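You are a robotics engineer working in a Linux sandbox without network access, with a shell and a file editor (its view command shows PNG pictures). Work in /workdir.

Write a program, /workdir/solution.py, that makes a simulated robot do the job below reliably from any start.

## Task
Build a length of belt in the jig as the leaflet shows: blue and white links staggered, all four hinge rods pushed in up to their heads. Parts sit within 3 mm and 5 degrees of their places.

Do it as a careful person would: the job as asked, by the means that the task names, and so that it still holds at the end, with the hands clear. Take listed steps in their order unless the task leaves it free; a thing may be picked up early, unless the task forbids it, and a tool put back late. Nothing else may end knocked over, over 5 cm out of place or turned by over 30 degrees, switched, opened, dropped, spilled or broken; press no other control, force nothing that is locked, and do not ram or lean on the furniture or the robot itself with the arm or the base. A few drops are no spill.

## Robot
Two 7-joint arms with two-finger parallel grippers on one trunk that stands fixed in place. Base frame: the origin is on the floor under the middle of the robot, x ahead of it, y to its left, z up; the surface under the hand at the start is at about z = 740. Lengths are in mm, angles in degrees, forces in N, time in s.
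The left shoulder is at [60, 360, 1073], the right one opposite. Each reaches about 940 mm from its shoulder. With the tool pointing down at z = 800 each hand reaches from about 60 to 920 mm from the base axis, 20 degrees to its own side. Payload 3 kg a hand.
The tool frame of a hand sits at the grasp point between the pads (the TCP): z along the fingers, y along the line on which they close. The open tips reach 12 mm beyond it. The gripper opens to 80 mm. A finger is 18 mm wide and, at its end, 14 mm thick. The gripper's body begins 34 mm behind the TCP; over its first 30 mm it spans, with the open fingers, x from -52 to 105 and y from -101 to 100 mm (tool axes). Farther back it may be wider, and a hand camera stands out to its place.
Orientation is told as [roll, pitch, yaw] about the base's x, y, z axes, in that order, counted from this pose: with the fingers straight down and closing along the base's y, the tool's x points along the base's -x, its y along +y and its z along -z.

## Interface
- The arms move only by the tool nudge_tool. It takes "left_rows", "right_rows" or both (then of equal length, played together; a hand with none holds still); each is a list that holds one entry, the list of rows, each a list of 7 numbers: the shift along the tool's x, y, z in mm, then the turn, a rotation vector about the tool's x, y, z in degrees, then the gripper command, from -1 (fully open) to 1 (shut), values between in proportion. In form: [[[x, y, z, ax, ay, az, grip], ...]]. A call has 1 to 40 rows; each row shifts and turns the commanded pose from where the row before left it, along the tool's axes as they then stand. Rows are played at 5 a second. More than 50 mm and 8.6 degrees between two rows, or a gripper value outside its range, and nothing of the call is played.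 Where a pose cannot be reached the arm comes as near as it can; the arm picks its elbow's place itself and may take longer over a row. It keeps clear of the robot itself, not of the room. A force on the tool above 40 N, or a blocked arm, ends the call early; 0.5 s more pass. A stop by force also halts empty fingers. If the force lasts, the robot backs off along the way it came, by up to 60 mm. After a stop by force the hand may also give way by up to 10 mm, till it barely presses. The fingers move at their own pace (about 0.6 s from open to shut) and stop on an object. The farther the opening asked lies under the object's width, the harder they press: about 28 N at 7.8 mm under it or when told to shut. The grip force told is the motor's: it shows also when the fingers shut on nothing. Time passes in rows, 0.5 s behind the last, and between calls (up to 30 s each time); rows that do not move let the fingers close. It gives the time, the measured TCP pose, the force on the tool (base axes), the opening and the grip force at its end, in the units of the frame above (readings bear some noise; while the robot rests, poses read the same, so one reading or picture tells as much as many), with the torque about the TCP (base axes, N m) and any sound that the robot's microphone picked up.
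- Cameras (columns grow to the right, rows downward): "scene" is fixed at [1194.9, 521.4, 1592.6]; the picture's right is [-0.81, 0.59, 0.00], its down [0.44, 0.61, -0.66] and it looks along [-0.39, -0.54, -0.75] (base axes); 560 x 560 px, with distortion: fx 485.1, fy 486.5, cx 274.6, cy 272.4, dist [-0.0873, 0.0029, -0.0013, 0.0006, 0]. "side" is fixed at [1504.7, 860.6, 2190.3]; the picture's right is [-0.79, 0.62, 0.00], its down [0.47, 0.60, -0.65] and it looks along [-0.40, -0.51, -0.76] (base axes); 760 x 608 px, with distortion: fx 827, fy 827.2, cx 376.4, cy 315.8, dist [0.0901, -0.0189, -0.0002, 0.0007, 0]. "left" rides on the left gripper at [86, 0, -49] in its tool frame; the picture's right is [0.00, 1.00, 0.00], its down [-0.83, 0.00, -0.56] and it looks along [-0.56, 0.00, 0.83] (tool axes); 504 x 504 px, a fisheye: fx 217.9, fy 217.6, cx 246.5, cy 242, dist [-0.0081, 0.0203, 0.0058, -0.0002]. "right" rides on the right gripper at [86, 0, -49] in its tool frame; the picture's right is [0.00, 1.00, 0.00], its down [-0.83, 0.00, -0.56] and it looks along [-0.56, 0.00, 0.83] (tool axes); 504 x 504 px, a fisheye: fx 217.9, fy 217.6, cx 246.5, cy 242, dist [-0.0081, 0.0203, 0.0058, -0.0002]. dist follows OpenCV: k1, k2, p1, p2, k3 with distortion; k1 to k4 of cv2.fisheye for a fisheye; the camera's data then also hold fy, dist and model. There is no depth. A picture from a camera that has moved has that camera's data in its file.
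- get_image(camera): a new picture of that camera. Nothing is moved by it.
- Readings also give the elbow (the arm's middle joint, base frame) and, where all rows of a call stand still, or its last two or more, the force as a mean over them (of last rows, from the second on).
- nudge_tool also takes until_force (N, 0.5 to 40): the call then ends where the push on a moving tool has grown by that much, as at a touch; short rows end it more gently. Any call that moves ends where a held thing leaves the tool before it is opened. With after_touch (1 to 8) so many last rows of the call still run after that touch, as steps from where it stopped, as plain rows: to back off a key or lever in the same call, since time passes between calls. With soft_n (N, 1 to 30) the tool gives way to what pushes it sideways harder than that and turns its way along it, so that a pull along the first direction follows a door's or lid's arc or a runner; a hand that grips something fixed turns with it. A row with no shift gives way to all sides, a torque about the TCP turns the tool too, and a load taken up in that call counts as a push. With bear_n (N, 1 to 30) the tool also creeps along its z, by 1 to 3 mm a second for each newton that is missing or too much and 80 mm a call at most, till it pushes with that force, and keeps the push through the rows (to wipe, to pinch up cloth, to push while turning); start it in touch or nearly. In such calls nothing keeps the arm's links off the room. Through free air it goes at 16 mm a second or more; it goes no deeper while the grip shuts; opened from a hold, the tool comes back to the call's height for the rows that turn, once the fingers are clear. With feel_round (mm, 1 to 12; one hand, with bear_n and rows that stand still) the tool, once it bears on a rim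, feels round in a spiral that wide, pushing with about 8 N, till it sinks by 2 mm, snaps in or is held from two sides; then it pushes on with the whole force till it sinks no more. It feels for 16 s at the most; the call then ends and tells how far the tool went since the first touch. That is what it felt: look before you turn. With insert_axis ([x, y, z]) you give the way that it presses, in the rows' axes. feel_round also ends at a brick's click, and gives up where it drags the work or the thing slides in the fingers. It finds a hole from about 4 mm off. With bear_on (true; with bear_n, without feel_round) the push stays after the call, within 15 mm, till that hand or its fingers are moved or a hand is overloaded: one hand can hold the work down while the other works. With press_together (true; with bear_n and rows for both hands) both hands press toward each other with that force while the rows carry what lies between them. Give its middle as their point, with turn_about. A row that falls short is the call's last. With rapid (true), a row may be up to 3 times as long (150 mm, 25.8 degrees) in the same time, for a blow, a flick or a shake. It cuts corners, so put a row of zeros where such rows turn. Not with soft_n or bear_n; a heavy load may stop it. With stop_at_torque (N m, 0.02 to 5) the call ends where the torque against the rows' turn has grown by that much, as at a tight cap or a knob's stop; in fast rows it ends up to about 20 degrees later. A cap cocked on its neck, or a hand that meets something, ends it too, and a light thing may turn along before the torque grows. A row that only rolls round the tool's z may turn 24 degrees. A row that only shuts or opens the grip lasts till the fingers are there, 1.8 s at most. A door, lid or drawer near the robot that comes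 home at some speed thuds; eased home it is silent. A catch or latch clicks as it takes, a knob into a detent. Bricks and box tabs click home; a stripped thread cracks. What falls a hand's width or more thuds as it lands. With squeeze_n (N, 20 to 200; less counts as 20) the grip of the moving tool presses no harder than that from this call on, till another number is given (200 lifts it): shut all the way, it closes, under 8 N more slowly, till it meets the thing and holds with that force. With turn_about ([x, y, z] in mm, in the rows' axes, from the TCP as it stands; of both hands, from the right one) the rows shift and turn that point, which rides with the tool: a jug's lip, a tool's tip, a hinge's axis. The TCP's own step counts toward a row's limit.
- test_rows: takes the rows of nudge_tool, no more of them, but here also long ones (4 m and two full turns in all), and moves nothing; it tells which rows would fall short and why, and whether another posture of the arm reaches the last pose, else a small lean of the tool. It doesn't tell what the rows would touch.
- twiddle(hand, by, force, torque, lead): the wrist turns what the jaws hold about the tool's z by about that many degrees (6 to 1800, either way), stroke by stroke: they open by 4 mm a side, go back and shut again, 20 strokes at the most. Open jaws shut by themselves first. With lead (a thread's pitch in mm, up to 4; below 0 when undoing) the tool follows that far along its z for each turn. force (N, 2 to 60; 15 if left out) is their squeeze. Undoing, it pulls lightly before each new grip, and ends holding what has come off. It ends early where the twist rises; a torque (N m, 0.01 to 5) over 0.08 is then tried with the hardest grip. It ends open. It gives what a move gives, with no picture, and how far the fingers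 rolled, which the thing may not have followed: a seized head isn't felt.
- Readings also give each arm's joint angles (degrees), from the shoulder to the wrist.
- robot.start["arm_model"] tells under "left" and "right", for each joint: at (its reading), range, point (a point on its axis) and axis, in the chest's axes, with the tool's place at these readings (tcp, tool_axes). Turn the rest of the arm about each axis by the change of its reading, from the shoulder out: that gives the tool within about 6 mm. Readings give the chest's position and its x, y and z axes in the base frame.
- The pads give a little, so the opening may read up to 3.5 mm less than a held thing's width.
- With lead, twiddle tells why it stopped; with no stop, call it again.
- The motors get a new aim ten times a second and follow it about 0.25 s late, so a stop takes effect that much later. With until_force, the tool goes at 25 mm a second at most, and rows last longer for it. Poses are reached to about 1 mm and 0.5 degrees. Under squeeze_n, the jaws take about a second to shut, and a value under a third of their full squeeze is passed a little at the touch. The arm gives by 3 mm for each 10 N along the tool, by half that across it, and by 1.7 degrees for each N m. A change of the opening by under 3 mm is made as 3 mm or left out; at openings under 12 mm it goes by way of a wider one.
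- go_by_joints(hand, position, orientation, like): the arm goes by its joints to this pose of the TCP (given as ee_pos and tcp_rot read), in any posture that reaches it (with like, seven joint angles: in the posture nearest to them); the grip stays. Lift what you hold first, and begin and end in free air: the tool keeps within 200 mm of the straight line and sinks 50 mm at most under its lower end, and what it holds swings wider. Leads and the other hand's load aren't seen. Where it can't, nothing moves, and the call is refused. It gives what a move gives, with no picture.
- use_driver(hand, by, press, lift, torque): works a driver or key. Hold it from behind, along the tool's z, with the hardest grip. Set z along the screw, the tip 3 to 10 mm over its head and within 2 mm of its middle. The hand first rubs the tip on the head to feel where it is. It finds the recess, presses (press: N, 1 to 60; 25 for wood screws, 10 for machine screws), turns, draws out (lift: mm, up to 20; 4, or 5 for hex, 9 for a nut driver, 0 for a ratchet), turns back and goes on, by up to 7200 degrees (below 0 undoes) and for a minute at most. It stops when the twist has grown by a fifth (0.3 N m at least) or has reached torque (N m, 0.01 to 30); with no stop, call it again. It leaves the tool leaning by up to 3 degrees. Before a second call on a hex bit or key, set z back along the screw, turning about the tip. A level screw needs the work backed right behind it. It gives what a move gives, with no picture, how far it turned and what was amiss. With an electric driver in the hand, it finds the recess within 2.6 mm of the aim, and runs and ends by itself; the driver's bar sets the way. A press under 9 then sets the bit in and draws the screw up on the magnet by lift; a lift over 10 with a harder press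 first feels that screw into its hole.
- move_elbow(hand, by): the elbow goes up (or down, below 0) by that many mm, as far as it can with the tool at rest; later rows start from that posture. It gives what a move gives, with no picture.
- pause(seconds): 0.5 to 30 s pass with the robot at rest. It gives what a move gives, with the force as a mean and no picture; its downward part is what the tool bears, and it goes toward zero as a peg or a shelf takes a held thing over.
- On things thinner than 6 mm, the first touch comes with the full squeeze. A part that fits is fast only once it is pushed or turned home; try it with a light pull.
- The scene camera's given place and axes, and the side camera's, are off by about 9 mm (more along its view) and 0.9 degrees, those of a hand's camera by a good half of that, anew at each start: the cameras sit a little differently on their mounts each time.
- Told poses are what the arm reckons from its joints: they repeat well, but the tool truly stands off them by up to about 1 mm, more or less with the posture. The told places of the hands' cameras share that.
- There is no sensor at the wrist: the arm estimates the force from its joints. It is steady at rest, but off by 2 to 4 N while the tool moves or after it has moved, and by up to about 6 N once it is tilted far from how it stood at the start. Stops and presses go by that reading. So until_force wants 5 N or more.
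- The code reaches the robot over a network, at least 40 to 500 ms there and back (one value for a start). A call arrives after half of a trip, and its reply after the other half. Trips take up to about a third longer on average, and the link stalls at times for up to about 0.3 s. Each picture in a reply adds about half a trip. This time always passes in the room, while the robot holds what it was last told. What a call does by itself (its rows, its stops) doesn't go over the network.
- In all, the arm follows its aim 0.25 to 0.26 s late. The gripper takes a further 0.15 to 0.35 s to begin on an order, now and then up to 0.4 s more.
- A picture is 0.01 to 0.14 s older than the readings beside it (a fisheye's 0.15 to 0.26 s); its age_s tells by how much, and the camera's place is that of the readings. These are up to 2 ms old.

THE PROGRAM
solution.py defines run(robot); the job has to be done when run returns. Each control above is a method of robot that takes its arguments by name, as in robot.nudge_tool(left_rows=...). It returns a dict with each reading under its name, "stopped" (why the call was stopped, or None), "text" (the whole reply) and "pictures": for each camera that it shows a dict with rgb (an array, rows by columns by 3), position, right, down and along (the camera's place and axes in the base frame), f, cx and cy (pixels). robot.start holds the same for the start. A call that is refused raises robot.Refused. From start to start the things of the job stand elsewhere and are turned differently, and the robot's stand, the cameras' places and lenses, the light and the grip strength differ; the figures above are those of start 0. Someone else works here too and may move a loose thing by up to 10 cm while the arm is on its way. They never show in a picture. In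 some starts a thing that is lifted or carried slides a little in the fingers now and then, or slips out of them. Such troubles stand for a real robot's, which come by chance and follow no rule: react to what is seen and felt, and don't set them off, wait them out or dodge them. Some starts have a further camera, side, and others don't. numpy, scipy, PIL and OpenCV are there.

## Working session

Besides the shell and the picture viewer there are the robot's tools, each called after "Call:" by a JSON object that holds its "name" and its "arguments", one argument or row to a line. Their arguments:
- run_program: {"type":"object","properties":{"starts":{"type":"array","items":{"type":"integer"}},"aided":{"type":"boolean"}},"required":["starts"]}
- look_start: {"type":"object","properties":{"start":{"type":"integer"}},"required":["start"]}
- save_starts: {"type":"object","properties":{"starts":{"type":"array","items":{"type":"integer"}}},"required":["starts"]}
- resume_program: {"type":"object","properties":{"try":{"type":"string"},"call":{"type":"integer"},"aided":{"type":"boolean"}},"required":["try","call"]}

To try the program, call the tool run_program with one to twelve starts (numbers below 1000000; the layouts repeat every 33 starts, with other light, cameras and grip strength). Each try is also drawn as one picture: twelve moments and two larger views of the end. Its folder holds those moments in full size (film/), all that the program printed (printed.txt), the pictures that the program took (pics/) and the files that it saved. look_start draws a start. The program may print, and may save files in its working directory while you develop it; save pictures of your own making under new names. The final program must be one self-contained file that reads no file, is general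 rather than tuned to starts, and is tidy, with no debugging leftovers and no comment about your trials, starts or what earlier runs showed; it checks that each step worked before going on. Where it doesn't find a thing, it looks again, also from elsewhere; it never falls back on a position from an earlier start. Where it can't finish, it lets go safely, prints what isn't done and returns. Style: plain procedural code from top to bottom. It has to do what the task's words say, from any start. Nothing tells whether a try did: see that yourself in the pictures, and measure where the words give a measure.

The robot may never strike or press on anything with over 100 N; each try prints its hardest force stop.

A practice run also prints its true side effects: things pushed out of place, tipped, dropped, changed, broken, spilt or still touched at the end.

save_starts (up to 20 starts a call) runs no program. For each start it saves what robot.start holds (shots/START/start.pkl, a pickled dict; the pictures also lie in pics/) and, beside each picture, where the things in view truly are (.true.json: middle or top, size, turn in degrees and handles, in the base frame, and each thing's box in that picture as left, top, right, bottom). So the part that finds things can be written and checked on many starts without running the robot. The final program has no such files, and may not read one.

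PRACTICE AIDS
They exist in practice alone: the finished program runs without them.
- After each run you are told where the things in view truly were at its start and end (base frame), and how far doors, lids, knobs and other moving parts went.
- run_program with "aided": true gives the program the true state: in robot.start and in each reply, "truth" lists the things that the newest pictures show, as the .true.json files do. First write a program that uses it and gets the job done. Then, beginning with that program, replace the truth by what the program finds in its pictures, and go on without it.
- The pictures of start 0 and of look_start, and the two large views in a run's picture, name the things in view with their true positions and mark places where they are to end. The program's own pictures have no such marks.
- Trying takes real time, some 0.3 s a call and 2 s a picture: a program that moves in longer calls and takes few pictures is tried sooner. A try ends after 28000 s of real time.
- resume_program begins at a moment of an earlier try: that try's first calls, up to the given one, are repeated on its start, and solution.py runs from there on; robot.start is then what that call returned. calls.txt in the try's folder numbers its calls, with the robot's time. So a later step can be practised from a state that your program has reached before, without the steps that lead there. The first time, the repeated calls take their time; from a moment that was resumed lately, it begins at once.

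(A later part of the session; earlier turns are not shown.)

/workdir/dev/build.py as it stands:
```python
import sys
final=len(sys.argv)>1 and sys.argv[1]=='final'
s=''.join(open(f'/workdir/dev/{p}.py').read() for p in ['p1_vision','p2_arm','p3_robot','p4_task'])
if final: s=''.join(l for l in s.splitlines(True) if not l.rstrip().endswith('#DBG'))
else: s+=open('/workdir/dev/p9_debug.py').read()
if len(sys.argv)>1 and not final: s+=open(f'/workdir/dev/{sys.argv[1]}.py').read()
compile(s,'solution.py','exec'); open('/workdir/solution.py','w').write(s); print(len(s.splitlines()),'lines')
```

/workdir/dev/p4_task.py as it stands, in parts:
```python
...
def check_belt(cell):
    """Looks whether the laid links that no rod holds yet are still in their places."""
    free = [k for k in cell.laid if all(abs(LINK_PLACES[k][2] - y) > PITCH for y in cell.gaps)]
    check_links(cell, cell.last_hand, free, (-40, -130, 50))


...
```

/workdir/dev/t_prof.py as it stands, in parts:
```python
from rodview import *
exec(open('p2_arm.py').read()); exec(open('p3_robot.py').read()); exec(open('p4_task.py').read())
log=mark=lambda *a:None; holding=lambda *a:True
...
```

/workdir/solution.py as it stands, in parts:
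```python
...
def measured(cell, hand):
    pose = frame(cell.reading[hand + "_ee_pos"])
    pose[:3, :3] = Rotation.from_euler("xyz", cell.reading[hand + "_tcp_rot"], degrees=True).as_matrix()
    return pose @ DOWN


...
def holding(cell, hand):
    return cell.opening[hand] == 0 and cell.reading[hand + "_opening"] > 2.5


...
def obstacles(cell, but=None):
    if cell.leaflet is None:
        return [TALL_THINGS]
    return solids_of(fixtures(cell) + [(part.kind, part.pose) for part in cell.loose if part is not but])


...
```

```bash
cd /workdir/runs && for s in 133 138 157; do echo "== $s"; grep -E "TESTMOVE|FIND AGAIN|FALLEN" 022_start$s/log.txt | cut -c1-90; done; cd ../dev && mkdir -p bak8 && cp p*.py bak8/ && python3 build.py final; awk 'length>120' ../solution.py | wc -l; grep -n -i -E "DBG|log\(|mark\(|keep\(|pickle|open\(|truth|FALLEN\b" ../solution.py | grep -v "fallen" ; sed -n '/^# -* handling the parts/,/^# -* the rods/p' ../solution.py
```

```text
== 133
241s c162 #26  TESTMOVE 0 13.54
291s c198 #32 l FIND AGAIN blue [583.3 55.1 770.0]
310s c211 #35 l FALLEN blue 0.80 [665.4 9.6 769.8] 120.22 0.55
334s c222 #36 l FIND AGAIN blue [665.9 10.0 796.3]
352s c235 #39 l FALLEN blue 0.80 [665.9 9.9 770.0] 119.42 0.15
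698s c500 #72  TESTMOVE 6 15.18
723s c518 #75 r FIND AGAIN white [697.3 80.0 770.0]
== 138
266s c163 #24  TESTMOVE 0 13.54
283s c172 #25 r FIND AGAIN blue [429.2 139.0 740.0]
364s c231 #35 r FIND AGAIN blue [583.0 54.6 770.0]
386s c244 #38 r FALLEN blue 0.86 [667.4 10.8 769.7] 116.88 0.18
790s c514 #73  TESTMOVE 6 15.18
818s c532 #76 r FIND AGAIN white [697.0 79.7 770.0]
== 157
281s c183 #28  TESTMOVE 0 16.12
359s c244 #37 r FIND AGAIN blue [716.8 -5.0 770.0]
379s c257 #40 r FALLEN blue 0.78 [632.9 39.3 769.6] 117.22 0.14
744s c517 #72  TESTMOVE 6 14.08
771s c535 #75 l FIND AGAIN white [602.8 -29.9 770.0]
1643 lines
0
# ---------------------------------------------------------------- handling the parts

# What the fingers read on a link's rib, across a white link and on a rod's head.
GRIP_WIDTHS = {"blue": (3.5, 9), "white": (3.5, 9), "on end": (3.5, 9), "on back": (45, 52), "on rib": (45, 52),
               "rod": (9, 13.5)}


def forget(cell, part):
    cell.loose = [other for other in cell.loose if other is not part]


def surroundings(cell, but=None):
    return screens(cell) + [(part.kind, part.pose) for part in cell.loose if part is not but]


def look_about(cell, hand, kind, middle):
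    """Looks for a lacking part near this point from three sides: on the bench, then on top of the other things."""
    views = []
    for twist in (-40, -130, 50):
        if kind in lacking(cell):
            views.append(look_at(cell, hand, np.r_[middle[:2], TABLE + 15], 190, twist))
            take_stock(cell, views[-1:])
    if kind in lacking(cell):
        others = surroundings(cell)
        solids = [place(pose, corners) for name, pose in others if name != "leaflet"
                  for corners in SHAPES[name]["solids"]]
        ground = relief(solids + [place(pose, BOUNDS["rest"]) for _, pose in cell.rests])
        finds = find_overturned(views, others) if kind == "white" else []
        if not any(quality > 0.6 for _, _, quality in finds):
            finds.append((kind, *find_fallen(views, kind, middle, ground, others)))
        kind, pose, quality = max(finds, key=lambda find: find[2])
        if quality > 0.5:
            cell.loose.append(SimpleNamespace(kind=kind, pose=pose, score=quality, misses=0))


def find_again(cell, hand, part):
    """Looks for a part that is not where it was: nearby, then all over the bench."""
    forget(cell, part)
    look_about(cell, hand, needed_as(part), place(part.pose, BOUNDS[part.kind].mean(0)))
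    survey(cell)


def close_fit(cell, view, part):
    """The pose of a loose part in a close picture, and the quality of the fit."""
    others, rod = surroundings(cell, part), part.kind == "rod"
    poses = [part.pose @ flat(0, 0, 0, turn) for turn in (0, -4, 4, -8, 8)]
    if rod:
        poses += [pose @ flat(8 - ROD_TIP, 0, 0, 180) for pose in poses]
    radius = 12 if rod else 6 if part.pose[2, 3] > TABLE + 3 else 28
    level = best_fit([view], part.kind, poses, radius, others, ROLLING if rod else LEVEL)
    aslant = fit([view], part.kind, level[0], TUMBLING if rod else LOOSE, others)
    return aslant if level[1] < min(0.55, aslant[1] - 0.1) else level


def let_go(cell, hand, opening=None):
    """Opens the fingers, unless told otherwise just enough to free what they hold, and lifts the hand."""
    set_fingers(cell, hand, opening or max(cell.reading[hand + "_opening"] + 10, 22))
    rise(cell, hand, 45)


def pick_up(cell, part, plan):
    """Looks at the part from just above it and grips it; tells whether the hand holds it."""
    hand = plan.hand
    cell.opening[hand] = max(plan.opening, 44)
    part.misses += 1
    if not travel(cell, hand, raised(plan.start @ plan.grip, 45), [plan.start @ plan.grip], part):
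        return False
    pose, quality = close_fit(cell, look(cell, hand), part)
    if quality < 0.5 or part.misses > 4:
        cell.doubted.append(part)
        find_again(cell, hand, part)
        return False
    start, shifted, part.pose = pose @ inv(part.pose) @ plan.start, apart(pose, part.pose), pose
    if shifted > 10:
        return False
    cell.opening[hand] = plan.opening
    settle(cell, hand, start @ flat(0, 0, 35 if part.kind in OVERTURNED else 19) @ plan.grip, 0.7)
    left = creep(cell, hand, start @ plan.grip)
    if left < 3.5 and GRIP_WIDTHS[part.kind][0] < set_fingers(cell, hand, 0) < GRIP_WIDTHS[part.kind][1]:
        part.grip, part.misses = plan.hold, 0
        return True
    MISSED.append(start @ plan.grip)
    let_go(cell, hand, plan.opening)
    return False


def carry(cell, hand, part, goal, work):
    """Carries the held part to the goal, or as low over it as is clear; tells whether it got there."""
    for repeat in range(3):
        if holding(cell, hand):
            if travel(cell, hand, goal @ part.grip, [pose @ part.grip for pose in work], part):
                return holding(cell, hand)
            set_fingers(cell, hand, 0)
    return False


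def see_in_hand(cell, view, part):
    """Measures how the part sits in the fingers, for it may have slid; tells whether it is seen there."""
    pose = view["tool"] @ inv(part.grip)
    if part.kind == "rod":
        view = dict(view, gripper=gripper_planes(18))
        poses = [tipped_as_seen(view, pose @ flat(0, 0, up)) for up in (0, -3, -6, 3)]
        near = fit([view], "rod", poses[0], (1, 1, 1, 0.01, 0.01, 0.7))
        far = near if near[1] > 0.45 else best_fit([view], "rod", poses, 9, (), (2, 1, 2, 0.01, 0.01, 0.7), 4)
    else:
        poses = [pose @ frame((0, 0, rib), (0, tip, 0)) @ flat(0, 0, -21)
                 for rib in (21, 17) for tip in range(-24, 25, 4)]
        near = fit([view], part.kind, pose, (3, 1.5, 2, 1.5, 3, 1.5))
        far = near if near[1] > 0.6 else best_fit([view], part.kind, poses, 14, (), LOOSE, 5)
    found, quality = far if far[1] > near[1] + 0.1 else near
    if part.kind == "rod":
        found = tipped_as_seen(view, found)
    if quality > 0.35:
        part.grip = inv(found) @ view["tool"]
    return quality > 0.35 and holding(cell, view["hand"])


def set_down(cell, hand, part, spot):
    """Sets the held part down on this spot; where it has tipped or got elsewhere, it is looked for."""
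    upright = part.kind not in OVERTURNED
    if carry(cell, hand, part, raised(spot, 36), [spot]):
        if upright:
            see_in_hand(cell, look(cell, hand), part)
        settle(cell, hand, raised(spot, 12) @ part.grip, 1)
    if holding(cell, hand):
        creep(cell, hand, raised(cell.aim[hand], (spot @ part.grip)[2, 3] - 1 - cell.aim[hand][2, 3]))
    part.pose = measured(cell, hand) @ inv(part.grip)
    placed = upright and holding(cell, hand) and apart(part.pose, spot) < 4
    let_go(cell, hand)
    if placed:
        part.pose = spot
    else:
        find_again(cell, hand, part)


# ---------------------------------------------------------------- the links

def lay_link(cell, hand, part, end):
    """Lowers the held link into the jig, steering by the link and the jig in one picture; tells whether it is in."""
    if not carry(cell, hand, part, raised(end, 36), [end]):
        return False
    blocked = 0
    for attempt in range(7):
        view = look(cell, hand)
        if blocked == 2 or not see_in_hand(cell, view, part):
            break
        jig = jig_in(cell, view, [(part.kind, view["tool"] @ inv(part.grip))])
        goal = jig @ inv(cell.jig) @ end @ part.grip
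        off = apart(view["tool"], raised(goal, 18))
        if off > 6:
            move(cell, hand, raised(goal, max(view["tool"][2, 3] - goal[2, 3], 18)), still=0)
            if creep(cell, hand, raised(goal, 18), 12, 5) > 5:
                break
        if settle(cell, hand, raised(goal, 18)) and off < 2:
            creep(cell, hand, raised(goal, -0.3), 7, 2)
            if holding(cell, hand) and measured(cell, hand)[2, 3] - goal[2, 3] < 2:
                cell.opening[hand] = 16
                move(cell, hand, raised(cell.aim[hand], 0.9), still=4)      # so that the fingers don't drag the link
                rise(cell, hand, 45)
                return True
            blocked += 1
            move(cell, hand, raised(goal, 18), 5)
    return False


def seated(cell, view, jig, k):
    """Whether the picture shows a link lying properly in place k."""
    kind, x, y = LINK_PLACES[k]
    goal = jig @ flat(x, y, 0)
    pose, quality = fit([view], kind, goal, (2, 2, 2, 2, 2, 2), screens(cell, goal))
    error = inv(goal) @ pose
    return quality > 0.45 and norm(error[:3, 3]) < 2.8 and norm(turn_of(error)) < 4


def check_links(cell, hand, places, twists):
    """Looks at laid links from one side after another; one that is not seen in its place counts as loose again."""
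    for twist in twists:
        if places:
            middle = place(cell.jig, [(*LINK_PLACES[k][1:], 14) for k in places]).mean(0)
            view = look_at(cell, hand, middle, 130, twist) if twist else look(cell, hand)
            jig = jig_in(cell, view)
            places = [k for k in places if not seated(cell, view, jig, k)]
    for k in places:
        cell.laid.remove(k)
        kind, x, y = LINK_PLACES[k]
        find_again(cell, hand, SimpleNamespace(kind=kind, pose=cell.jig @ flat(x, y, 0)))


def check_belt(cell):
    """Looks whether the laid links that no rod holds yet are still in their places."""
    free = [k for k in cell.laid if all(abs(LINK_PLACES[k][2] - y) > PITCH for y in cell.gaps)]
    check_links(cell, cell.last_hand, free, (-40, -130, 50))


def choose_link(cell, k):
    """The link to handle next and its plan; one that lies awkwardly is first brought to a better spot."""
    kind, x, y = LINK_PLACES[k]
    links = [part for part in cell.loose if part.kind in CELLS]
    fallen = [part for part in links if part.pose[2, 3] > TABLE + 3][:1]
    goal, solids = cell.jig @ flat(x, y, 0), obstacles(cell, *fallen)
    for part in fallen or links:
        astray = part.kind in OVERTURNED or (fallen and part.kind != kind)
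        if astray or plan_transfers([part.pose], part.pose, solids)[0].cost > 140:
            plan = plan_fetch(part.kind, part.pose, cell.jig, cell.jig, obstacles(cell, part))
            if plan.cost < np.inf:
                return part, plan
    links = [part for part in fallen or links if part.kind == kind]
    *plans, ideal = plan_transfers([part.pose for part in links] + [goal], goal, solids)
    ranks = [plan.cost + 5 * part.misses - 20 * part.score for part, plan in zip(links, plans)]
    for part, plan in ((links[n], plans[n]) for n in np.argsort(ranks)):
        if plan.cost > ideal.cost + 50:
            plan = cheapest([plan, plan_fetch(kind, part.pose, goal, cell.jig, obstacles(cell, part))])
        if plan.cost < np.inf:
            return part, plan
    return None, None


def lay_next_link(cell):
    """One go at the first empty place; tells whether there was a link to try."""
    k = min(set(range(len(LINK_PLACES))) - set(cell.laid))
    part, plan = choose_link(cell, k)
    if part is None:
        return False
    hand = cell.last_hand = plan.hand
    if not pick_up(cell, part, plan):
        return True
    if plan.end[2, 3] < TABLE + JIG_HEIGHT / 2:
        set_down(cell, hand, part, plan.end)
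    elif lay_link(cell, hand, part, plan.end):
        forget(cell, part)
        cell.laid.append(k)
        check_links(cell, hand, [k], (None, -40, -130))
    else:
        solids, link = obstacles(cell, part), measured(cell, hand) @ inv(part.grip)
        spots = free_spots(part.kind, link, plan.end, cell.jig, solids)
        set_down(cell, hand, part, best_spot(hand, measured(cell, hand), part.grip, spots, solids)[0])
        check_belt(cell)
    return True


# ---------------------------------------------------------------- the rods
```

```bash
cd /workdir/dev && python3 - <<'E'
s=open('p4_task.py').read()
a='''        solids, link = obstacles(cell, part), measured(cell, hand) @ inv(part.grip)
'''
b='''        blocked, solids, link = holding(cell, hand), obstacles(cell, part), measured(cell, hand) @ inv(part.grip)
'''
assert s.count(a)==1; s=s.replace(a,b)
a='''solids)[0])
        check_belt(cell)
'''
assert s.count(a)==1; s=s.replace(a,'''solids)[0])
        if blocked:
            check_belt(cell)
''')
open('p4_task.py','w').write(s)
E
cp p*.py bak8/ && python3 build.py final && cp ../solution.py bak8/solution_final.py && awk 'length>120' ../solution.py | wc -l && md5sum ../solution.py && python3 -c "
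used=[0,4,6,33,34,35,36,40,41,49,52,60,67,68,69,73,76,81,82,85,93,96,99,102,104,106,110,112,113,116,119,122,124,126,133,134,136,138,140,141,142,144,147,148,149,157]
from collections import Counter
c=Counter(u%33 for u in used); print('layouts never run:',[k for k in range(33) if not c[k]])"
```

```text
1644 lines
0
e6489c5925b5623d46f4cc4cd6081d56  ../solution.py
layouts never run: [18, 21, 22, 24, 26, 28, 29, 31, 32]
```

Call:
{"name": "run_program", "arguments": {
  "starts": [183,186,187,189,191,193,194,196,197,200,205,212]
}}

```text
start 183: the program ran to its end; ended at 798 s after 495 calls; force stops 0; side effects: none; picture: runs/023_start183/film.png
truly, at the start (base frame, mm): long belt link middle [832.0, -47.0, 754.0], turned 150.0 degrees; short belt link middle [854.0, -310.0, 754.0], turned -127.0 degrees; long belt link middle [676.0, -268.0, 754.0], turned -78.0 degrees; short belt link middle [659.0, -466.0, 754.0], turned 21.0 degrees; long belt link middle [540.0, -222.0, 754.0], turned -26.0 degrees; short belt link middle [528.0, -336.0, 754.0], turned -132.0 degrees; long belt link middle [568.0, 145.0, 754.0], turned -14.0 degrees; short belt link middle [514.0, -123.0, 754.0], turned -62.0 degrees; hinge rod middle [843.0, 125.0, 759.0], turned 86.0 degrees; hinge rod middle [809.0, 127.0, 759.0], turned 86.0 degrees; hinge rod middle [775.0, 130.0, 759.0], turned 86.0 degrees; hinge rod middle [741.0, 133.0, 759.0], turned 86.0 degrees; belt leaflet middle [338.0, -50.0, 873.0], turned 91.0 degrees; rod rest middle [792.0, 123.0, 750.0], turned 86.0 degrees
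truly, at the end (base frame, mm): long belt link middle [642.0, -106.0, 784.0], turned 90.0 degrees; short belt link middle [604.0, -131.0, 784.0], turned -90.0 degrees; long belt link middle [603.0, -56.0, 784.0], turned -89.0 degrees; short belt link middle [718.0, -31.0, 784.0], turned 90.0 degrees; long belt link middle [718.0, -106.0, 784.0], turned -90.0 degrees; short belt link middle [680.0, -131.0, 784.0], turned -90.0 degrees; long belt link middle [680.0, -56.0, 784.0], turned 90.0 degrees; short belt link middle [642.0, -31.0, 784.0], turned -90.0 degrees; hinge rod middle [584.0, -73.0, 776.0], turned 91.0 degrees; hinge rod middle [622.0, -73.0, 776.0], turned 91.0 degrees; hinge rod middle [660.0, -73.0, 776.0], turned 90.0 degrees; hinge rod middle [699.0, -73.0, 776.0], turned 90.0 degrees

start 186: the program ran to its end; ended at 712 s after 444 calls; force stops 0; side effects: none; picture: runs/023_start186/film.png
truly, at the start (base frame, mm): long belt link middle [447.0, 141.0, 754.0], turned -117.0 degrees; short belt link middle [439.0, 280.0, 754.0], turned -121.0 degrees; long belt link middle [855.0, 360.0, 754.0], turned -15.0 degrees; short belt link middle [596.0, 401.0, 754.0], turned -122.0 degrees; long belt link middle [692.0, 255.0, 754.0], turned -86.0 degrees; short belt link middle [694.0, 397.0, 754.0], turned -148.0 degrees; long belt link middle [403.0, -357.0, 754.0], turned -66.0 degrees; short belt link middle [424.0, -93.0, 754.0], turned -173.0 degrees; hinge rod middle [608.0, -250.0, 759.0], turned -108.0 degrees; hinge rod middle [640.0, -261.0, 759.0], turned -108.0 degrees; hinge rod middle [672.0, -271.0, 759.0], turned -108.0 degrees; hinge rod middle [704.0, -282.0, 759.0], turned -108.0 degrees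; rod rest middle [658.0, -260.0, 750.0], turned -108.0 degrees; belt leaflet middle [943.0, -7.0, 873.0], turned -96.0 degrees
truly, at the end (base frame, mm): long belt link middle [583.0, 56.0, 784.0], turned -90.0 degrees; short belt link middle [659.0, -19.0, 784.0], turned -89.0 degrees; long belt link middle [698.0, 6.0, 784.0], turned -90.0 degrees; short belt link middle [583.0, -19.0, 784.0], turned 90.0 degrees; long belt link middle [621.0, 6.0, 784.0], turned -90.0 degrees; short belt link middle [697.0, 81.0, 784.0], turned 90.0 degrees; long belt link middle [659.0, 56.0, 784.0], turned -90.0 degrees; short belt link middle [621.0, 81.0, 784.0], turned 90.0 degrees; hinge rod middle [678.0, 23.0, 776.0], turned -90.0 degrees; hinge rod middle [602.0, 23.0, 776.0], turned -90.0 degrees; hinge rod middle [640.0, 23.0, 776.0], turned -90.0 degrees; hinge rod middle [716.0, 23.0, 776.0], turned -90.0 degrees

start 187: the program ran to its end; ended at 702 s after 477 calls; force stops 0; side effects: none; picture: runs/023_start187/film.png
truly, at the start (base frame, mm): long belt link middle [497.0, 143.0, 754.0], turned 133.0 degrees; short belt link middle [702.0, 315.0, 754.0], turned -156.0 degrees; long belt link middle [667.0, 193.0, 754.0], turned -71.0 degrees; short belt link middle [625.0, 469.0, 754.0], turned 66.0 degrees; long belt link middle [546.0, 289.0, 754.0], turned -92.0 degrees; short belt link middle [919.0, 287.0, 754.0], turned -38.0 degrees; long belt link middle [459.0, -168.0, 754.0], turned -66.0 degrees; short belt link middle [470.0, 21.0, 754.0], turned 77.0 degrees; hinge rod middle [618.0, -316.0, 759.0], turned -96.0 degrees; hinge rod middle [652.0, -320.0, 759.0], turned -96.0 degrees; hinge rod middle [685.0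, -324.0, 759.0], turned -96.0 degrees; hinge rod middle [719.0, -327.0, 759.0], turned -96.0 degrees; rod rest middle [669.0, -316.0, 750.0], turned -96.0 degrees; belt leaflet middle [925.0, -103.0, 873.0], turned -93.0 degrees
truly, at the end (base frame, mm): long belt link middle [621.0, 6.0, 784.0], turned 90.0 degrees; short belt link middle [621.0, 81.0, 784.0], turned 90.0 degrees; long belt link middle [583.0, 56.0, 784.0], turned -90.0 degrees; short belt link middle [583.0, -19.0, 784.0], turned -90.0 degrees; long belt link middle [697.0, 6.0, 784.0], turned -89.0 degrees; short belt link middle [697.0, 81.0, 784.0], turned -90.0 degrees; long belt link middle [659.0, 56.0, 784.0], turned -90.0 degrees; short belt link middle [659.0, -19.0, 784.0], turned 90.0 degrees; hinge rod middle [602.0, 23.0, 776.0], turned -90.0 degrees; hinge rod middle [640.0, 22.0, 776.0], turned -90.0 degrees; hinge rod middle [678.0, 23.0, 776.0], turned -90.0 degrees; hinge rod middle [716.0, 23.0, 776.0], turned -89.0 degrees; rod rest middle [669.0, -316.0, 750.0], turned -96.0 degrees

start 189: the program ran to its end; ended at 770 s after 493 calls; force stops 0; side effects: none; picture: runs/023_start189/film.png
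truly, at the start (base frame, mm): long belt link middle [862.0, -290.0, 754.0], turned 54.0 degrees; short belt link middle [873.0, -142.0, 754.0], turned -91.0 degrees; long belt link middle [843.0, 128.0, 754.0], turned 155.0 degrees; short belt link middle [722.0, -181.0, 754.0], turned -88.0 degrees; long belt link middle [548.0, -146.0, 754.0], turned 14.0 degrees; short belt link middle [528.0, -271.0, 754.0], turned 60.0 degrees; long belt link middle [425.0, 302.0, 754.0], turned 105.0 degrees; short belt link middle [849.0, 224.0, 754.0], turned -140.0 degrees; hinge rod middle [717.0, 377.0, 759.0], turned 99.0 degrees; hinge rod middle [684.0, 371.0, 759.0], turned 99.0 degrees; hinge rod middle [650.0, 366.0, 759.0], turned 99.0 degrees; hinge rod middle [617.0, 361.0, 759.0], turned 99.0 degrees; belt leaflet middle [353.0, -60.0, 873.0], turned 88.0 degrees; rod rest middle [668.0, 363.0, 750.0], turned 99.0 degrees
truly, at the end (base frame, mm): long belt link middle [603.0, 44.0, 784.0], turned 90.0 degrees; short belt link middle [680.0, -31.0, 784.0], turned -90.0 degrees; long belt link middle [641.0, -6.0, 784.0], turned 90.0 degrees; short belt link middle [717.0, 69.0, 784.0], turned -90.0 degrees; long belt link middle [718.0, -6.0, 784.0], turned 90.0 degrees; short belt link middle [641.0, 69.0, 784.0], turned 91.0 degrees; long belt link middle [679.0, 44.0, 784.0], turned 90.0 degrees; short belt link middle [603.0, -31.0, 784.0], turned 90.0 degrees; hinge rod middle [583.0, 27.0, 776.0], turned 90.0 degrees; hinge rod middle [622.0, 27.0, 776.0], turned 90.0 degrees; hinge rod middle [660.0, 27.0, 776.0], turned 90.0 degrees; hinge rod middle [699.0, 27.0, 776.0], turned 90.0 degrees; rod rest middle [668.0, 363.0, 750.0], turned 99.0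 degrees

start 191: the program ran to its end; ended at 749 s after 489 calls; force stops 0; side effects: none; picture: runs/023_start191/film.png
truly, at the start (base frame, mm): long belt link middle [720.0, 170.0, 754.0], turned -43.0 degrees; short belt link middle [586.0, -188.0, 754.0], turned 179.0 degrees; long belt link middle [810.0, -289.0, 754.0], turned -25.0 degrees; short belt link middle [814.0, -139.0, 754.0], turned -8.0 degrees; long belt link middle [602.0, 186.0, 754.0], turned -95.0 degrees; short belt link middle [625.0, -424.0, 754.0], turned 102.0 degrees; long belt link middle [549.0, 329.0, 754.0], turned 76.0 degrees; short belt link middle [873.0, 207.0, 754.0], turned 69.0 degrees; hinge rod middle [801.0, 381.0, 759.0], turned 79.0 degrees; hinge rod middle [768.0, 388.0, 759.0], turned 79.0 degrees; hinge rod middle [734.0, 394.0, 759.0], turned 79.0 degrees; hinge rod middle [701.0, 401.0, 759.0], turned 79.0 degrees; belt leaflet middle [359.0, -24.0, 873.0], turned 95.0 degrees; rod rest middle [750.0, 385.0, 750.0], turned 79.0 degrees
truly, at the end (base frame, mm): long belt link middle [679.0, 44.0, 784.0], turned -89.0 degrees; short belt link middle [679.0, -31.0, 784.0], turned -90.0 degrees; long belt link middle [603.0, 44.0, 784.0], turned -90.0 degrees; short belt link middle [603.0, -31.0, 784.0], turned 90.0 degrees; long belt link middle [717.0, -6.0, 784.0], turned -90.0 degrees; short belt link middle [717.0, 69.0, 784.0], turned 91.0 degrees; long belt link middle [641.0, -6.0, 784.0], turned 90.0 degrees; short belt link middle [641.0, 69.0, 784.0], turned -89.0 degrees; hinge rod middle [584.0, 27.0, 776.0], turned 90.0 degrees; hinge rod middle [622.0, 27.0, 776.0], turned 90.0 degrees; hinge rod middle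 [660.0, 27.0, 776.0], turned 90.0 degrees; hinge rod middle [698.0, 27.0, 776.0], turned 90.0 degrees

start 193: the program ran to its end; ended at 751 s after 495 calls; force stops 0; side effects: none; picture: runs/023_start193/film.png
truly, at the start (base frame, mm): long belt link middle [398.0, -63.0, 754.0], turned 31.0 degrees; short belt link middle [742.0, 149.0, 754.0], turned -171.0 degrees; long belt link middle [681.0, -176.0, 754.0], turned -51.0 degrees; short belt link middle [774.0, 368.0, 754.0], turned -111.0 degrees; long belt link middle [545.0, 161.0, 754.0], turned 132.0 degrees; short belt link middle [718.0, 239.0, 754.0], turned 30.0 degrees; long belt link middle [761.0, -380.0, 754.0], turned -89.0 degrees; short belt link middle [384.0, -289.0, 754.0], turned 3.0 degrees; hinge rod middle [519.0, -381.0, 759.0], turned -64.0 degrees; hinge rod middle [549.0, -366.0, 759.0], turned -64.0 degrees; hinge rod middle [580.0, -351.0, 759.0], turned -64.0 degrees; hinge rod middle [610.0, -336.0, 759.0], turned -64.0 degrees; rod rest middle [562.0, -353.0, 750.0], turned -64.0 degrees; belt leaflet middle [918.0, -113.0, 873.0], turned -90.0 degrees
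truly, at the end (base frame, mm): long belt link middle [533.0, 6.0, 784.0], turned -90.0 degrees; short belt link middle [532.0, -69.0, 784.0], turned 90.0 degrees; long belt link middle [609.0, 6.0, 784.0], turned -90.0 degrees; short belt link middle [647.0, 31.0, 784.0], turned 90.0 degrees; long belt link middle [571.0, -44.0, 784.0], turned 91.0 degrees; short belt link middle [609.0, -69.0, 784.0], turned -89.0 degrees; long belt link middle [647.0, -44.0, 784.0], turned -90.0 degrees; short belt link middle [571.0, 31.0, 784.0], turned -90.0 degrees; hinge rod middle [552.0, -27.0, 776.0], turned -90.0 degrees; hinge rod middle [590.0, -27.0, 776.0], turned -90.0 degrees; hinge rod middle [628.0, -27.0, 776.0], turned -90.0 degrees; hinge rod middle [666.0, -27.0, 776.0], turned -90.0 degrees; rod rest middle [562.0, -353.0, 750.0], turned -64.0 degrees

start 194: the program ran to its end; ended at 915 s after 484 calls; force stops 0; side effects: none; picture: runs/023_start194/film.png
truly, at the start (base frame, mm): long belt link middle [549.0, 23.0, 754.0], turned 122.0 degrees; short belt link middle [632.0, 379.0, 754.0], turned 49.0 degrees; long belt link middle [297.0, 358.0, 754.0], turned -140.0 degrees; short belt link middle [425.0, 211.0, 754.0], turned -2.0 degrees; long belt link middle [482.0, 452.0, 754.0], turned -162.0 degrees; short belt link middle [721.0, 394.0, 754.0], turned 41.0 degrees; long belt link middle [785.0, -256.0, 754.0], turned 54.0 degrees; short belt link middle [411.0, 33.0, 754.0], turned -23.0 degrees; hinge rod middle [460.0, -192.0, 759.0], turned -84.0 degrees; hinge rod middle [493.0, -189.0, 759.0], turned -84.0 degrees; hinge rod middle [527.0, -185.0, 759.0], turned -84.0 degrees; hinge rod middle [561.0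, -182.0, 759.0], turned -84.0 degrees; rod rest middle [510.0, -181.0, 750.0], turned -84.0 degrees
truly, at the end (base frame, mm): long belt link middle [533.0, 206.0, 784.0], turned 90.0 degrees; short belt link middle [571.0, 231.0, 784.0], turned -90.0 degrees; long belt link middle [648.0, 156.0, 784.0], turned -90.0 degrees; short belt link middle [609.0, 131.0, 784.0], turned -89.0 degrees; long belt link middle [609.0, 206.0, 784.0], turned -90.0 degrees; short belt link middle [647.0, 231.0, 784.0], turned -90.0 degrees; long belt link middle [571.0, 156.0, 784.0], turned 90.0 degrees; short belt link middle [533.0, 131.0, 784.0], turned 90.0 degrees; hinge rod middle [666.0, 172.0, 776.0], turned -90.0 degrees; hinge rod middle [590.0, 172.0, 776.0], turned -90.0 degrees; hinge rod middle [552.0, 173.0, 776.0], turned -90.0 degrees; hinge rod middle [628.0, 173.0, 776.0], turned -90.0 degrees

start 196: the program ran to its end; ended at 731 s after 506 calls; force stops 0; side effects: none; picture: runs/023_start196/film.png
truly, at the start (base frame, mm): long belt link middle [753.0, -303.0, 754.0], turned -164.0 degrees; short belt link middle [736.0, -430.0, 754.0], turned 1.0 degrees; long belt link middle [671.0, -554.0, 754.0], turned -93.0 degrees; short belt link middle [590.0, -301.0, 754.0], turned -139.0 degrees; long belt link middle [556.0, -160.0, 754.0], turned -99.0 degrees; short belt link middle [885.0, -231.0, 754.0], turned -170.0 degrees; long belt link middle [765.0, 35.0, 754.0], turned -179.0 degrees; short belt link middle [470.0, 147.0, 754.0], turned -163.0 degrees; hinge rod middle [820.0, 230.0, 759.0], turned 127.0 degrees; hinge rod middle [793.0, 210.0, 759.0], turned 127.0 degrees; hinge rod middle [766.0, 189.0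, 759.0], turned 127.0 degrees; hinge rod middle [739.0, 168.0, 759.0], turned 127.0 degrees; belt leaflet middle [399.0, -171.0, 873.0], turned 92.0 degrees; rod rest middle [783.0, 195.0, 750.0], turned 127.0 degrees
truly, at the end (base frame, mm): long belt link middle [691.0, -156.0, 784.0], turned -90.0 degrees; short belt link middle [729.0, -181.0, 784.0], turned 90.0 degrees; long belt link middle [729.0, -106.0, 784.0], turned -90.0 degrees; short belt link middle [766.0, -81.0, 784.0], turned -90.0 degrees; long belt link middle [767.0, -155.0, 784.0], turned -89.0 degrees; short belt link middle [653.0, -181.0, 784.0], turned 90.0 degrees; long belt link middle [653.0, -106.0, 784.0], turned 91.0 degrees; short belt link middle [691.0, -81.0, 784.0], turned 90.0 degrees; hinge rod middle [633.0, -123.0, 776.0], turned 91.0 degrees; hinge rod middle [672.0, -122.0, 776.0], turned 90.0 degrees; hinge rod middle [748.0, -122.0, 776.0], turned 90.0 degrees; hinge rod middle [710.0, -122.0, 776.0], turned 90.0 degrees; belt leaflet middle [394.0, -170.0, 873.0], turned 92.0 degrees

start 197: the program ran to its end; ended at 682 s after 468 calls; force stops 0; side effects: none; picture: runs/023_start197/film.png
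truly, at the start (base frame, mm): long belt link middle [386.0, 65.0, 754.0], turned -129.0 degrees; short belt link middle [358.0, 243.0, 754.0], turned 171.0 degrees; long belt link middle [573.0, 225.0, 754.0], turned -102.0 degrees; short belt link middle [363.0, 315.0, 754.0], turned 4.0 degrees; long belt link middle [530.0, 458.0, 754.0], turned 43.0 degrees; short belt link middle [722.0, 219.0, 754.0], turned 160.0 degrees; long belt link middle [694.0, -109.0, 754.0], turned -52.0 degrees; short belt link middle [539.0, -104.0, 754.0], turned 63.0 degrees; hinge rod middle [445.0, -319.0, 759.0], turned -69.0 degrees; hinge rod middle [476.0, -307.0, 759.0], turned -69.0 degrees; hinge rod middle [508.0, -294.0, 759.0], turned -69.0 degrees; hinge rod middle [540.0, -282.0, 759.0], turned -69.0 degrees; rod rest middle [490.0, -295.0, 750.0], turned -69.0 degrees; belt leaflet middle [905.0, -33.0, 873.0], turned -90.0 degrees
truly, at the end (base frame, mm): long belt link middle [533.0, 106.0, 784.0], turned -90.0 degrees; short belt link middle [609.0, 31.0, 784.0], turned 90.0 degrees; long belt link middle [571.0, 56.0, 784.0], turned 90.0 degrees; short belt link middle [647.0, 131.0, 784.0], turned 90.0 degrees; long belt link middle [647.0, 56.0, 784.0], turned -89.0 degrees; short belt link middle [570.0, 131.0, 784.0], turned 90.0 degrees; long belt link middle [609.0, 106.0, 784.0], turned -90.0 degrees; short belt link middle [533.0, 31.0, 784.0], turned 91.0 degrees; hinge rod middle [552.0, 73.0, 776.0], turned -90.0 degrees; hinge rod middle [590.0, 73.0, 776.0], turned -90.0 degrees; hinge rod middle [628.0, 73.0, 776.0], turned -90.0 degrees; hinge rod middle [666.0, 73.0, 776.0], turned -89.0 degrees; rod rest middle [490.0, -295.0, 750.0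], turned -69.0 degrees

start 200: the program ran to its end; ended at 720 s after 507 calls; force stops 0; side effects: none; picture: runs/023_start200/film.png
truly, at the start (base frame, mm): long belt link middle [848.0, -312.0, 754.0], turned -173.0 degrees; short belt link middle [694.0, -385.0, 754.0], turned -46.0 degrees; long belt link middle [679.0, -204.0, 754.0], turned 113.0 degrees; short belt link middle [824.0, -73.0, 754.0], turned 38.0 degrees; long belt link middle [537.0, -255.0, 754.0], turned 84.0 degrees; short belt link middle [587.0, -373.0, 754.0], turned 125.0 degrees; long belt link middle [428.0, 286.0, 754.0], turned -32.0 degrees; short belt link middle [579.0, 96.0, 754.0], turned 91.0 degrees; hinge rod middle [729.0, 329.0, 759.0], turned 98.0 degrees; hinge rod middle [695.0, 324.0, 759.0], turned 98.0 degrees; hinge rod middle [661.0, 320.0, 759.0], turned 98.0 degrees; hinge rod middle [628.0, 315.0, 759.0], turned 98.0 degrees; belt leaflet middle [377.0, -50.0, 873.0], turned 86.0 degrees; rod rest middle [679.0, 316.0, 750.0], turned 98.0 degrees
truly, at the end (base frame, mm): long belt link middle [680.0, -6.0, 784.0], turned -90.0 degrees; short belt link middle [641.0, 19.0, 784.0], turned -89.0 degrees; long belt link middle [717.0, -56.0, 784.0], turned 90.0 degrees; short belt link middle [604.0, -81.0, 784.0], turned -90.0 degrees; long belt link middle [642.0, -56.0, 784.0], turned -90.0 degrees; short belt link middle [680.0, -81.0, 784.0], turned -90.0 degrees; long belt link middle [603.0, -6.0, 784.0], turned -89.0 degrees; short belt link middle [717.0, 19.0, 784.0], turned 90.0 degrees; hinge rod middle [585.0, -23.0, 776.0], turned 91.0 degrees; hinge rod middle [622.0, -23.0, 776.0], turned 91.0 degrees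; hinge rod middle [660.0, -22.0, 776.0], turned 90.0 degrees; hinge rod middle [699.0, -22.0, 776.0], turned 90.0 degrees; rod rest middle [679.0, 316.0, 750.0], turned 98.0 degrees

start 205: the program ran to its end; ended at 898 s after 554 calls; force stops 0; side effects: none; picture: runs/023_start205/film.png
truly, at the start (base frame, mm): long belt link middle [865.0, -240.0, 754.0], turned -107.0 degrees; short belt link middle [741.0, -292.0, 754.0], turned -109.0 degrees; long belt link middle [646.0, -221.0, 754.0], turned -102.0 degrees; short belt link middle [872.0, -6.0, 754.0], turned -101.0 degrees; long belt link middle [461.0, -342.0, 754.0], turned -120.0 degrees; short belt link middle [701.0, -459.0, 754.0], turned -59.0 degrees; long belt link middle [640.0, 144.0, 754.0], turned 100.0 degrees; short belt link middle [380.0, 259.0, 754.0], turned -41.0 degrees; hinge rod middle [731.0, 342.0, 759.0], turned 117.0 degrees; hinge rod middle [701.0, 327.0, 759.0], turned 117.0 degrees; hinge rod middle [670.0, 311.0, 759.0], turned 117.0 degrees; hinge rod middle [640.0, 296.0, 759.0], turned 117.0 degrees; rod rest middle [688.0, 314.0, 750.0], turned 117.0 degrees; belt leaflet middle [393.0, -30.0, 873.0], turned 107.0 degrees
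truly, at the end (base frame, mm): long belt link middle [603.0, -6.0, 784.0], turned -89.0 degrees; short belt link middle [679.0, -81.0, 784.0], turned -90.0 degrees; long belt link middle [717.0, -56.0, 784.0], turned -90.0 degrees; short belt link middle [642.0, 19.0, 784.0], turned -90.0 degrees; long belt link middle [641.0, -56.0, 784.0], turned -90.0 degrees; short belt link middle [717.0, 19.0, 784.0], turned -90.0 degrees; long belt link middle [679.0, -6.0, 784.0], turned 90.0 degrees; short belt link middle [603.0, -81.0, 784.0], turned -90.0 degrees; hinge rod middle [584.0, -23.0, 776.0], turned 91.0 degrees; hinge rod middle [622.0, -23.0, 776.0], turned 90.0 degrees; hinge rod middle [698.0, -23.0, 776.0], turned 90.0 degrees; hinge rod middle [660.0, -23.0, 776.0], turned 90.0 degrees

start 212: the program ran to its end; ended at 781 s after 465 calls; force stops 0; side effects: none; picture: runs/023_start212/film.png
truly, at the start (base frame, mm): long belt link middle [430.0, 105.0, 754.0], turned 47.0 degrees; short belt link middle [655.0, 446.0, 754.0], turned -136.0 degrees; long belt link middle [666.0, 314.0, 754.0], turned -72.0 degrees; short belt link middle [735.0, 186.0, 754.0], turned -156.0 degrees; long belt link middle [498.0, 241.0, 754.0], turned -65.0 degrees; short belt link middle [757.0, 266.0, 754.0], turned 92.0 degrees; long belt link middle [701.0, -147.0, 754.0], turned -70.0 degrees; short belt link middle [462.0, -68.0, 754.0], turned 4.0 degrees; hinge rod middle [444.0, -259.0, 759.0], turned -69.0 degrees; hinge rod middle [476.0, -247.0, 759.0], turned -69.0 degrees; hinge rod middle [508.0, -235.0, 759.0], turned -69.0 degrees; hinge rod middle [539.0, -222.0, 759.0], turned -69.0 degrees; rod rest middle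 [490.0, -235.0, 750.0], turned -69.0 degrees; belt leaflet middle [952.0, 59.0, 873.0], turned -93.0 degrees
truly, at the end (base frame, mm): long belt link middle [583.0, 56.0, 784.0], turned 90.0 degrees; short belt link middle [659.0, -19.0, 784.0], turned 91.0 degrees; long belt link middle [620.0, 6.0, 784.0], turned -90.0 degrees; short belt link middle [583.0, -19.0, 784.0], turned 90.0 degrees; long belt link middle [697.0, 6.0, 784.0], turned -90.0 degrees; short belt link middle [696.0, 81.0, 784.0], turned 90.0 degrees; long belt link middle [658.0, 56.0, 784.0], turned -90.0 degrees; short belt link middle [620.0, 81.0, 784.0], turned -90.0 degrees; hinge rod middle [601.0, 23.0, 776.0], turned -90.0 degrees; hinge rod middle [639.0, 23.0, 776.0], turned -90.0 degrees; hinge rod middle [678.0, 23.0, 776.0], turned -90.0 degrees; hinge rod middle [716.0, 23.0, 776.0], turned -90.0 degrees; rod rest middle [490.0, -235.0, 750.0], turned -69.0 degrees
```

```bash
cd /workdir; md5sum solution.py; ls runs | tail -15; ls runs/023_start196; for d in runs/023_start*; do echo $d $(wc -l < $d/calls.txt) $(grep -ci "left the tool\|thud\|slip" $d/calls.txt); done; head -30 runs/023_start196/calls.txt; cat runs/023_start196/printed.txt
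```

```text
e6489c5925b5623d46f4cc4cd6081d56  solution.py
022_start133
022_start138
022_start157
023_start183
023_start186
023_start187
023_start189
023_start191
023_start193
023_start194
023_start196
023_start197
023_start200
023_start205
023_start212
calls.txt
film
film.png
pics
printed.txt
solution.py
runs/023_start183 495 0
runs/023_start186 444 0
runs/023_start187 477 0
runs/023_start189 493 0
runs/023_start191 489 0
runs/023_start193 495 0
runs/023_start194 483 0
runs/023_start196 506 0
runs/023_start197 468 0
runs/023_start200 507 0
runs/023_start205 554 0
runs/023_start212 465 0
1 1.3 s nudge_tool
2 3.1 s go_by_joints
3 4.3 s nudge_tool
4 5.1 s nudge_tool
5 7.2 s go_by_joints
6 8.4 s nudge_tool
7 8.4 s get_image
8 9.3 s nudge_tool
9 12.0 s go_by_joints
10 13.2 s nudge_tool
11 13.2 s get_image
12 14.1 s nudge_tool
13 16.8 s go_by_joints
14 17.8 s go_by_joints
15 19.0 s nudge_tool
16 19.9 s nudge_tool
17 21.9 s go_by_joints
18 23.0 s nudge_tool
19 23.1 s get_image
20 24.0 s nudge_tool
21 26.6 s go_by_joints
22 27.8 s nudge_tool
23 27.9 s get_image
24 34.0 s nudge_tool
25 36.0 s go_by_joints
26 37.2 s nudge_tool
27 37.3 s get_image
28 38.1 s nudge_tool
29 41.3 s go_by_joints
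30 42.5 s nudge_tool
```

```bash
cd /workdir; awk '{$1="";$2="";$3=""; print}' runs/023_start*/calls.txt | sort | uniq -c | sort -rn | head -30; for d in runs/023_start*; do echo $d; cat $d/printed.txt; done; grep -n "print(" solution.py
```

```text
   4080    nudge_tool
    948    go_by_joints
    848    get_image
runs/023_start183
runs/023_start186
runs/023_start187
runs/023_start189
runs/023_start191
runs/023_start193
runs/023_start194
runs/023_start196
runs/023_start197
runs/023_start200
runs/023_start205
runs/023_start212
1636:            print("Not done: the jig was not found.")
1638:        print("Given up, for the robot refused a move:", refusal)
1642:            print(f"Not done: the {kind} link of row {k // 2 + 1} is not in its place.")
1644:        print(f"Not done: the rod behind row {HINGES.index(y) + 1} is not pushed home.")
```

View /workdir/runs/023_start196/film.png

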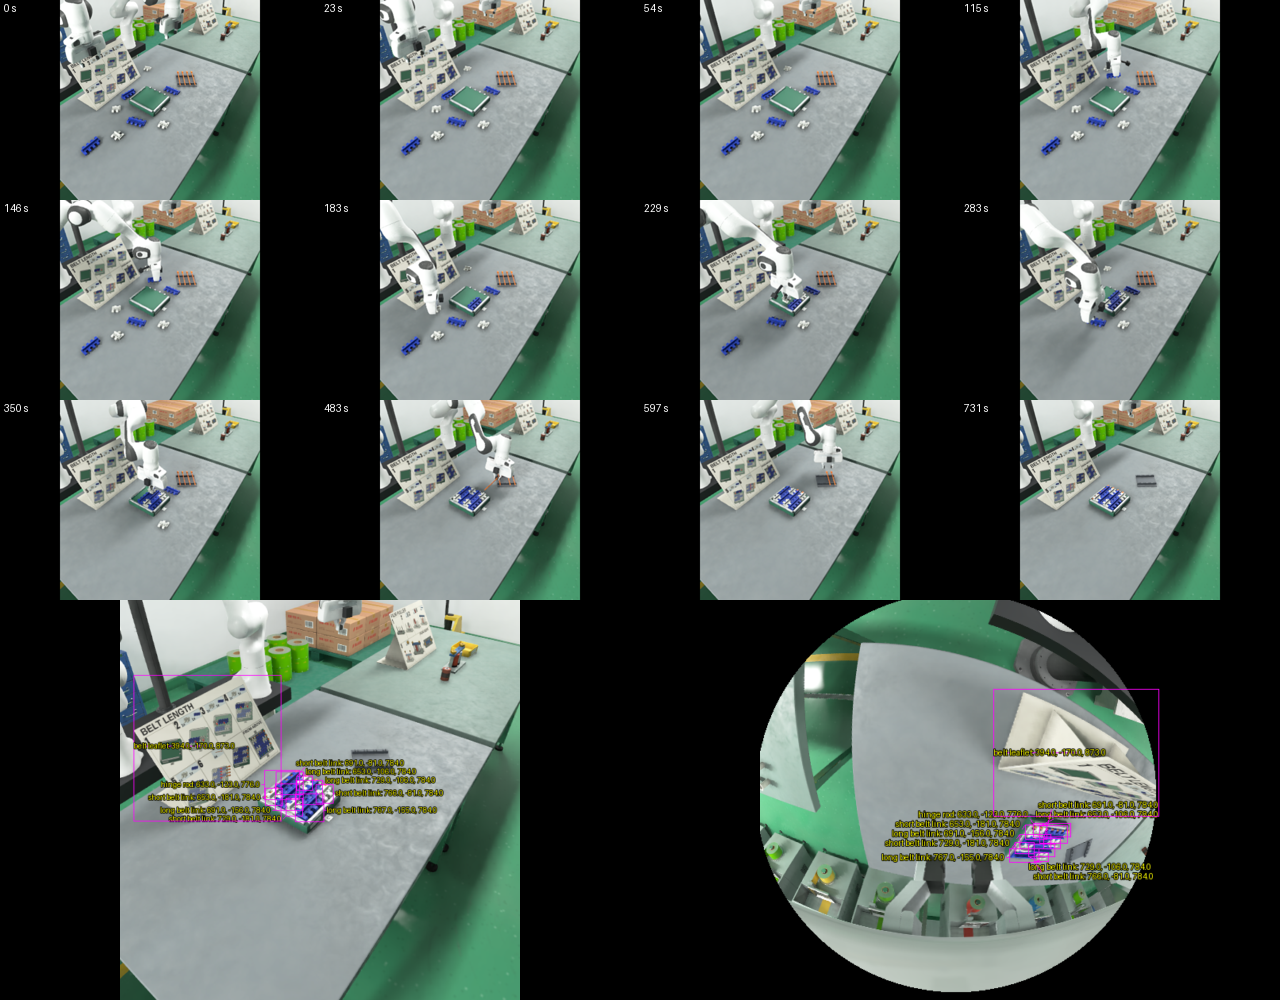

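```bash
cd /workdir; ls runs/023_start196/film; ls runs/023_start196/pics | head -200 | tr '\n' ' '; python3 - <<'E'
import glob, cv2, numpy as np
fs=sorted(glob.glob('runs/023_start196/film/*'))
ims=[cv2.imread(f) for f in fs if f.endswith(('png','jpg'))]
print([ (f.split('/')[-1],i.shape) for f,i in zip(fs,ims)])
E
```

```text
00_0s.png
01_23s.png
02_54s.png
03_115s.png
04_146s.png
05_183s.png
06_229s.png
07_283s.png
08_350s.png
09_483s.png
10_597s.png
11_731s.png
000_left.json 000_left.png 000_right.json 000_right.png 000_scene.json 000_scene.png 000_side.json 000_side.png 008_left.json 008_left.png 013_left.json 013_left.png 023_right.json 023_right.png 027_right.json 027_right.png 032_right.json 032_right.png 037_right.json 037_right.png 042_right.json 042_right.png 053_left.json 053_left.png 058_left.json 058_left.png 063_left.json 063_left.png 068_left.json 068_left.png 078_left.json 078_left.png 094_right.json 094_right.png 108_right.json 108_right.png 118_right.json 118_right.png 128_right.json 128_right.png 132_right.json 132_right.png 142_right.json 142_right.png 152_right.json 152_right.png 163_right.json 163_right.png 168_right.json 168_right.png 176_right.json 176_right.png 182_right.json 182_right.png 193_right.json 193_right.png 198_right.json 198_right.png 206_right.json 206_right.png 211_right.json 211_right.png 216_right.json 216_right.png 221_right.json 221_right.png 229_right.json 229_right.png 239_right.json 239_right.png 250_right.json 250_right.png 259_left.json 259_left.png 268_left.json 268_left.png 272_left.json 272_left.png 283_left.json 283_left.png 293_right.json 293_right.png 303_right.json 303_right.png 313_right.json 313_right.png 321_right.json 321_right.png 331_left.json 331_left.png 341_left.json 341_left.png 350_left.json 350_left.png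 360_left.json 360_left.png 365_left.json 365_left.png 369_left.json 369_left.png 374_left.json 374_left.png 382_left.json 382_left.png 385_left.json 385_left.png 396_left.json 396_left.png 407_left.json 407_left.png 411_left.json 411_left.png 415_left.json 415_left.png 423_left.json 423_left.png 426_left.json 426_left.png 439_left.json 439_left.png 449_left.json 449_left.png 453_left.json 453_left.png 459_left.json 459_left.png 466_left.json 466_left.png 474_left.json 474_left.png 489_left.json 489_left.png 499_left.json 499_left.png 503_left.json 503_left.png 513_left.json 513_left.png 521_left.json 521_left.png 535_left.json 535_left.png 546_left.json 546_left.png 547_left.json 547_left.png 548_left.json 548_left.png 549_left.json 549_left.png [('00_0s.png', (400, 640, 3)), ('01_23s.png', (400, 640, 3)), ('02_54s.png', (400, 640, 3)), ('03_115s.png', (400, 640, 3)), ('04_146s.png', (400, 640, 3)), ('05_183s.png', (400, 640, 3)), ('06_229s.png', (400, 640, 3)), ('07_283s.png', (400, 640, 3)), ('08_350s.png', (400, 640, 3)), ('09_483s.png', (400, 640, 3)), ('10_597s.png', (400, 640, 3)), ('11_731s.png', (400, 640, 3))]
```

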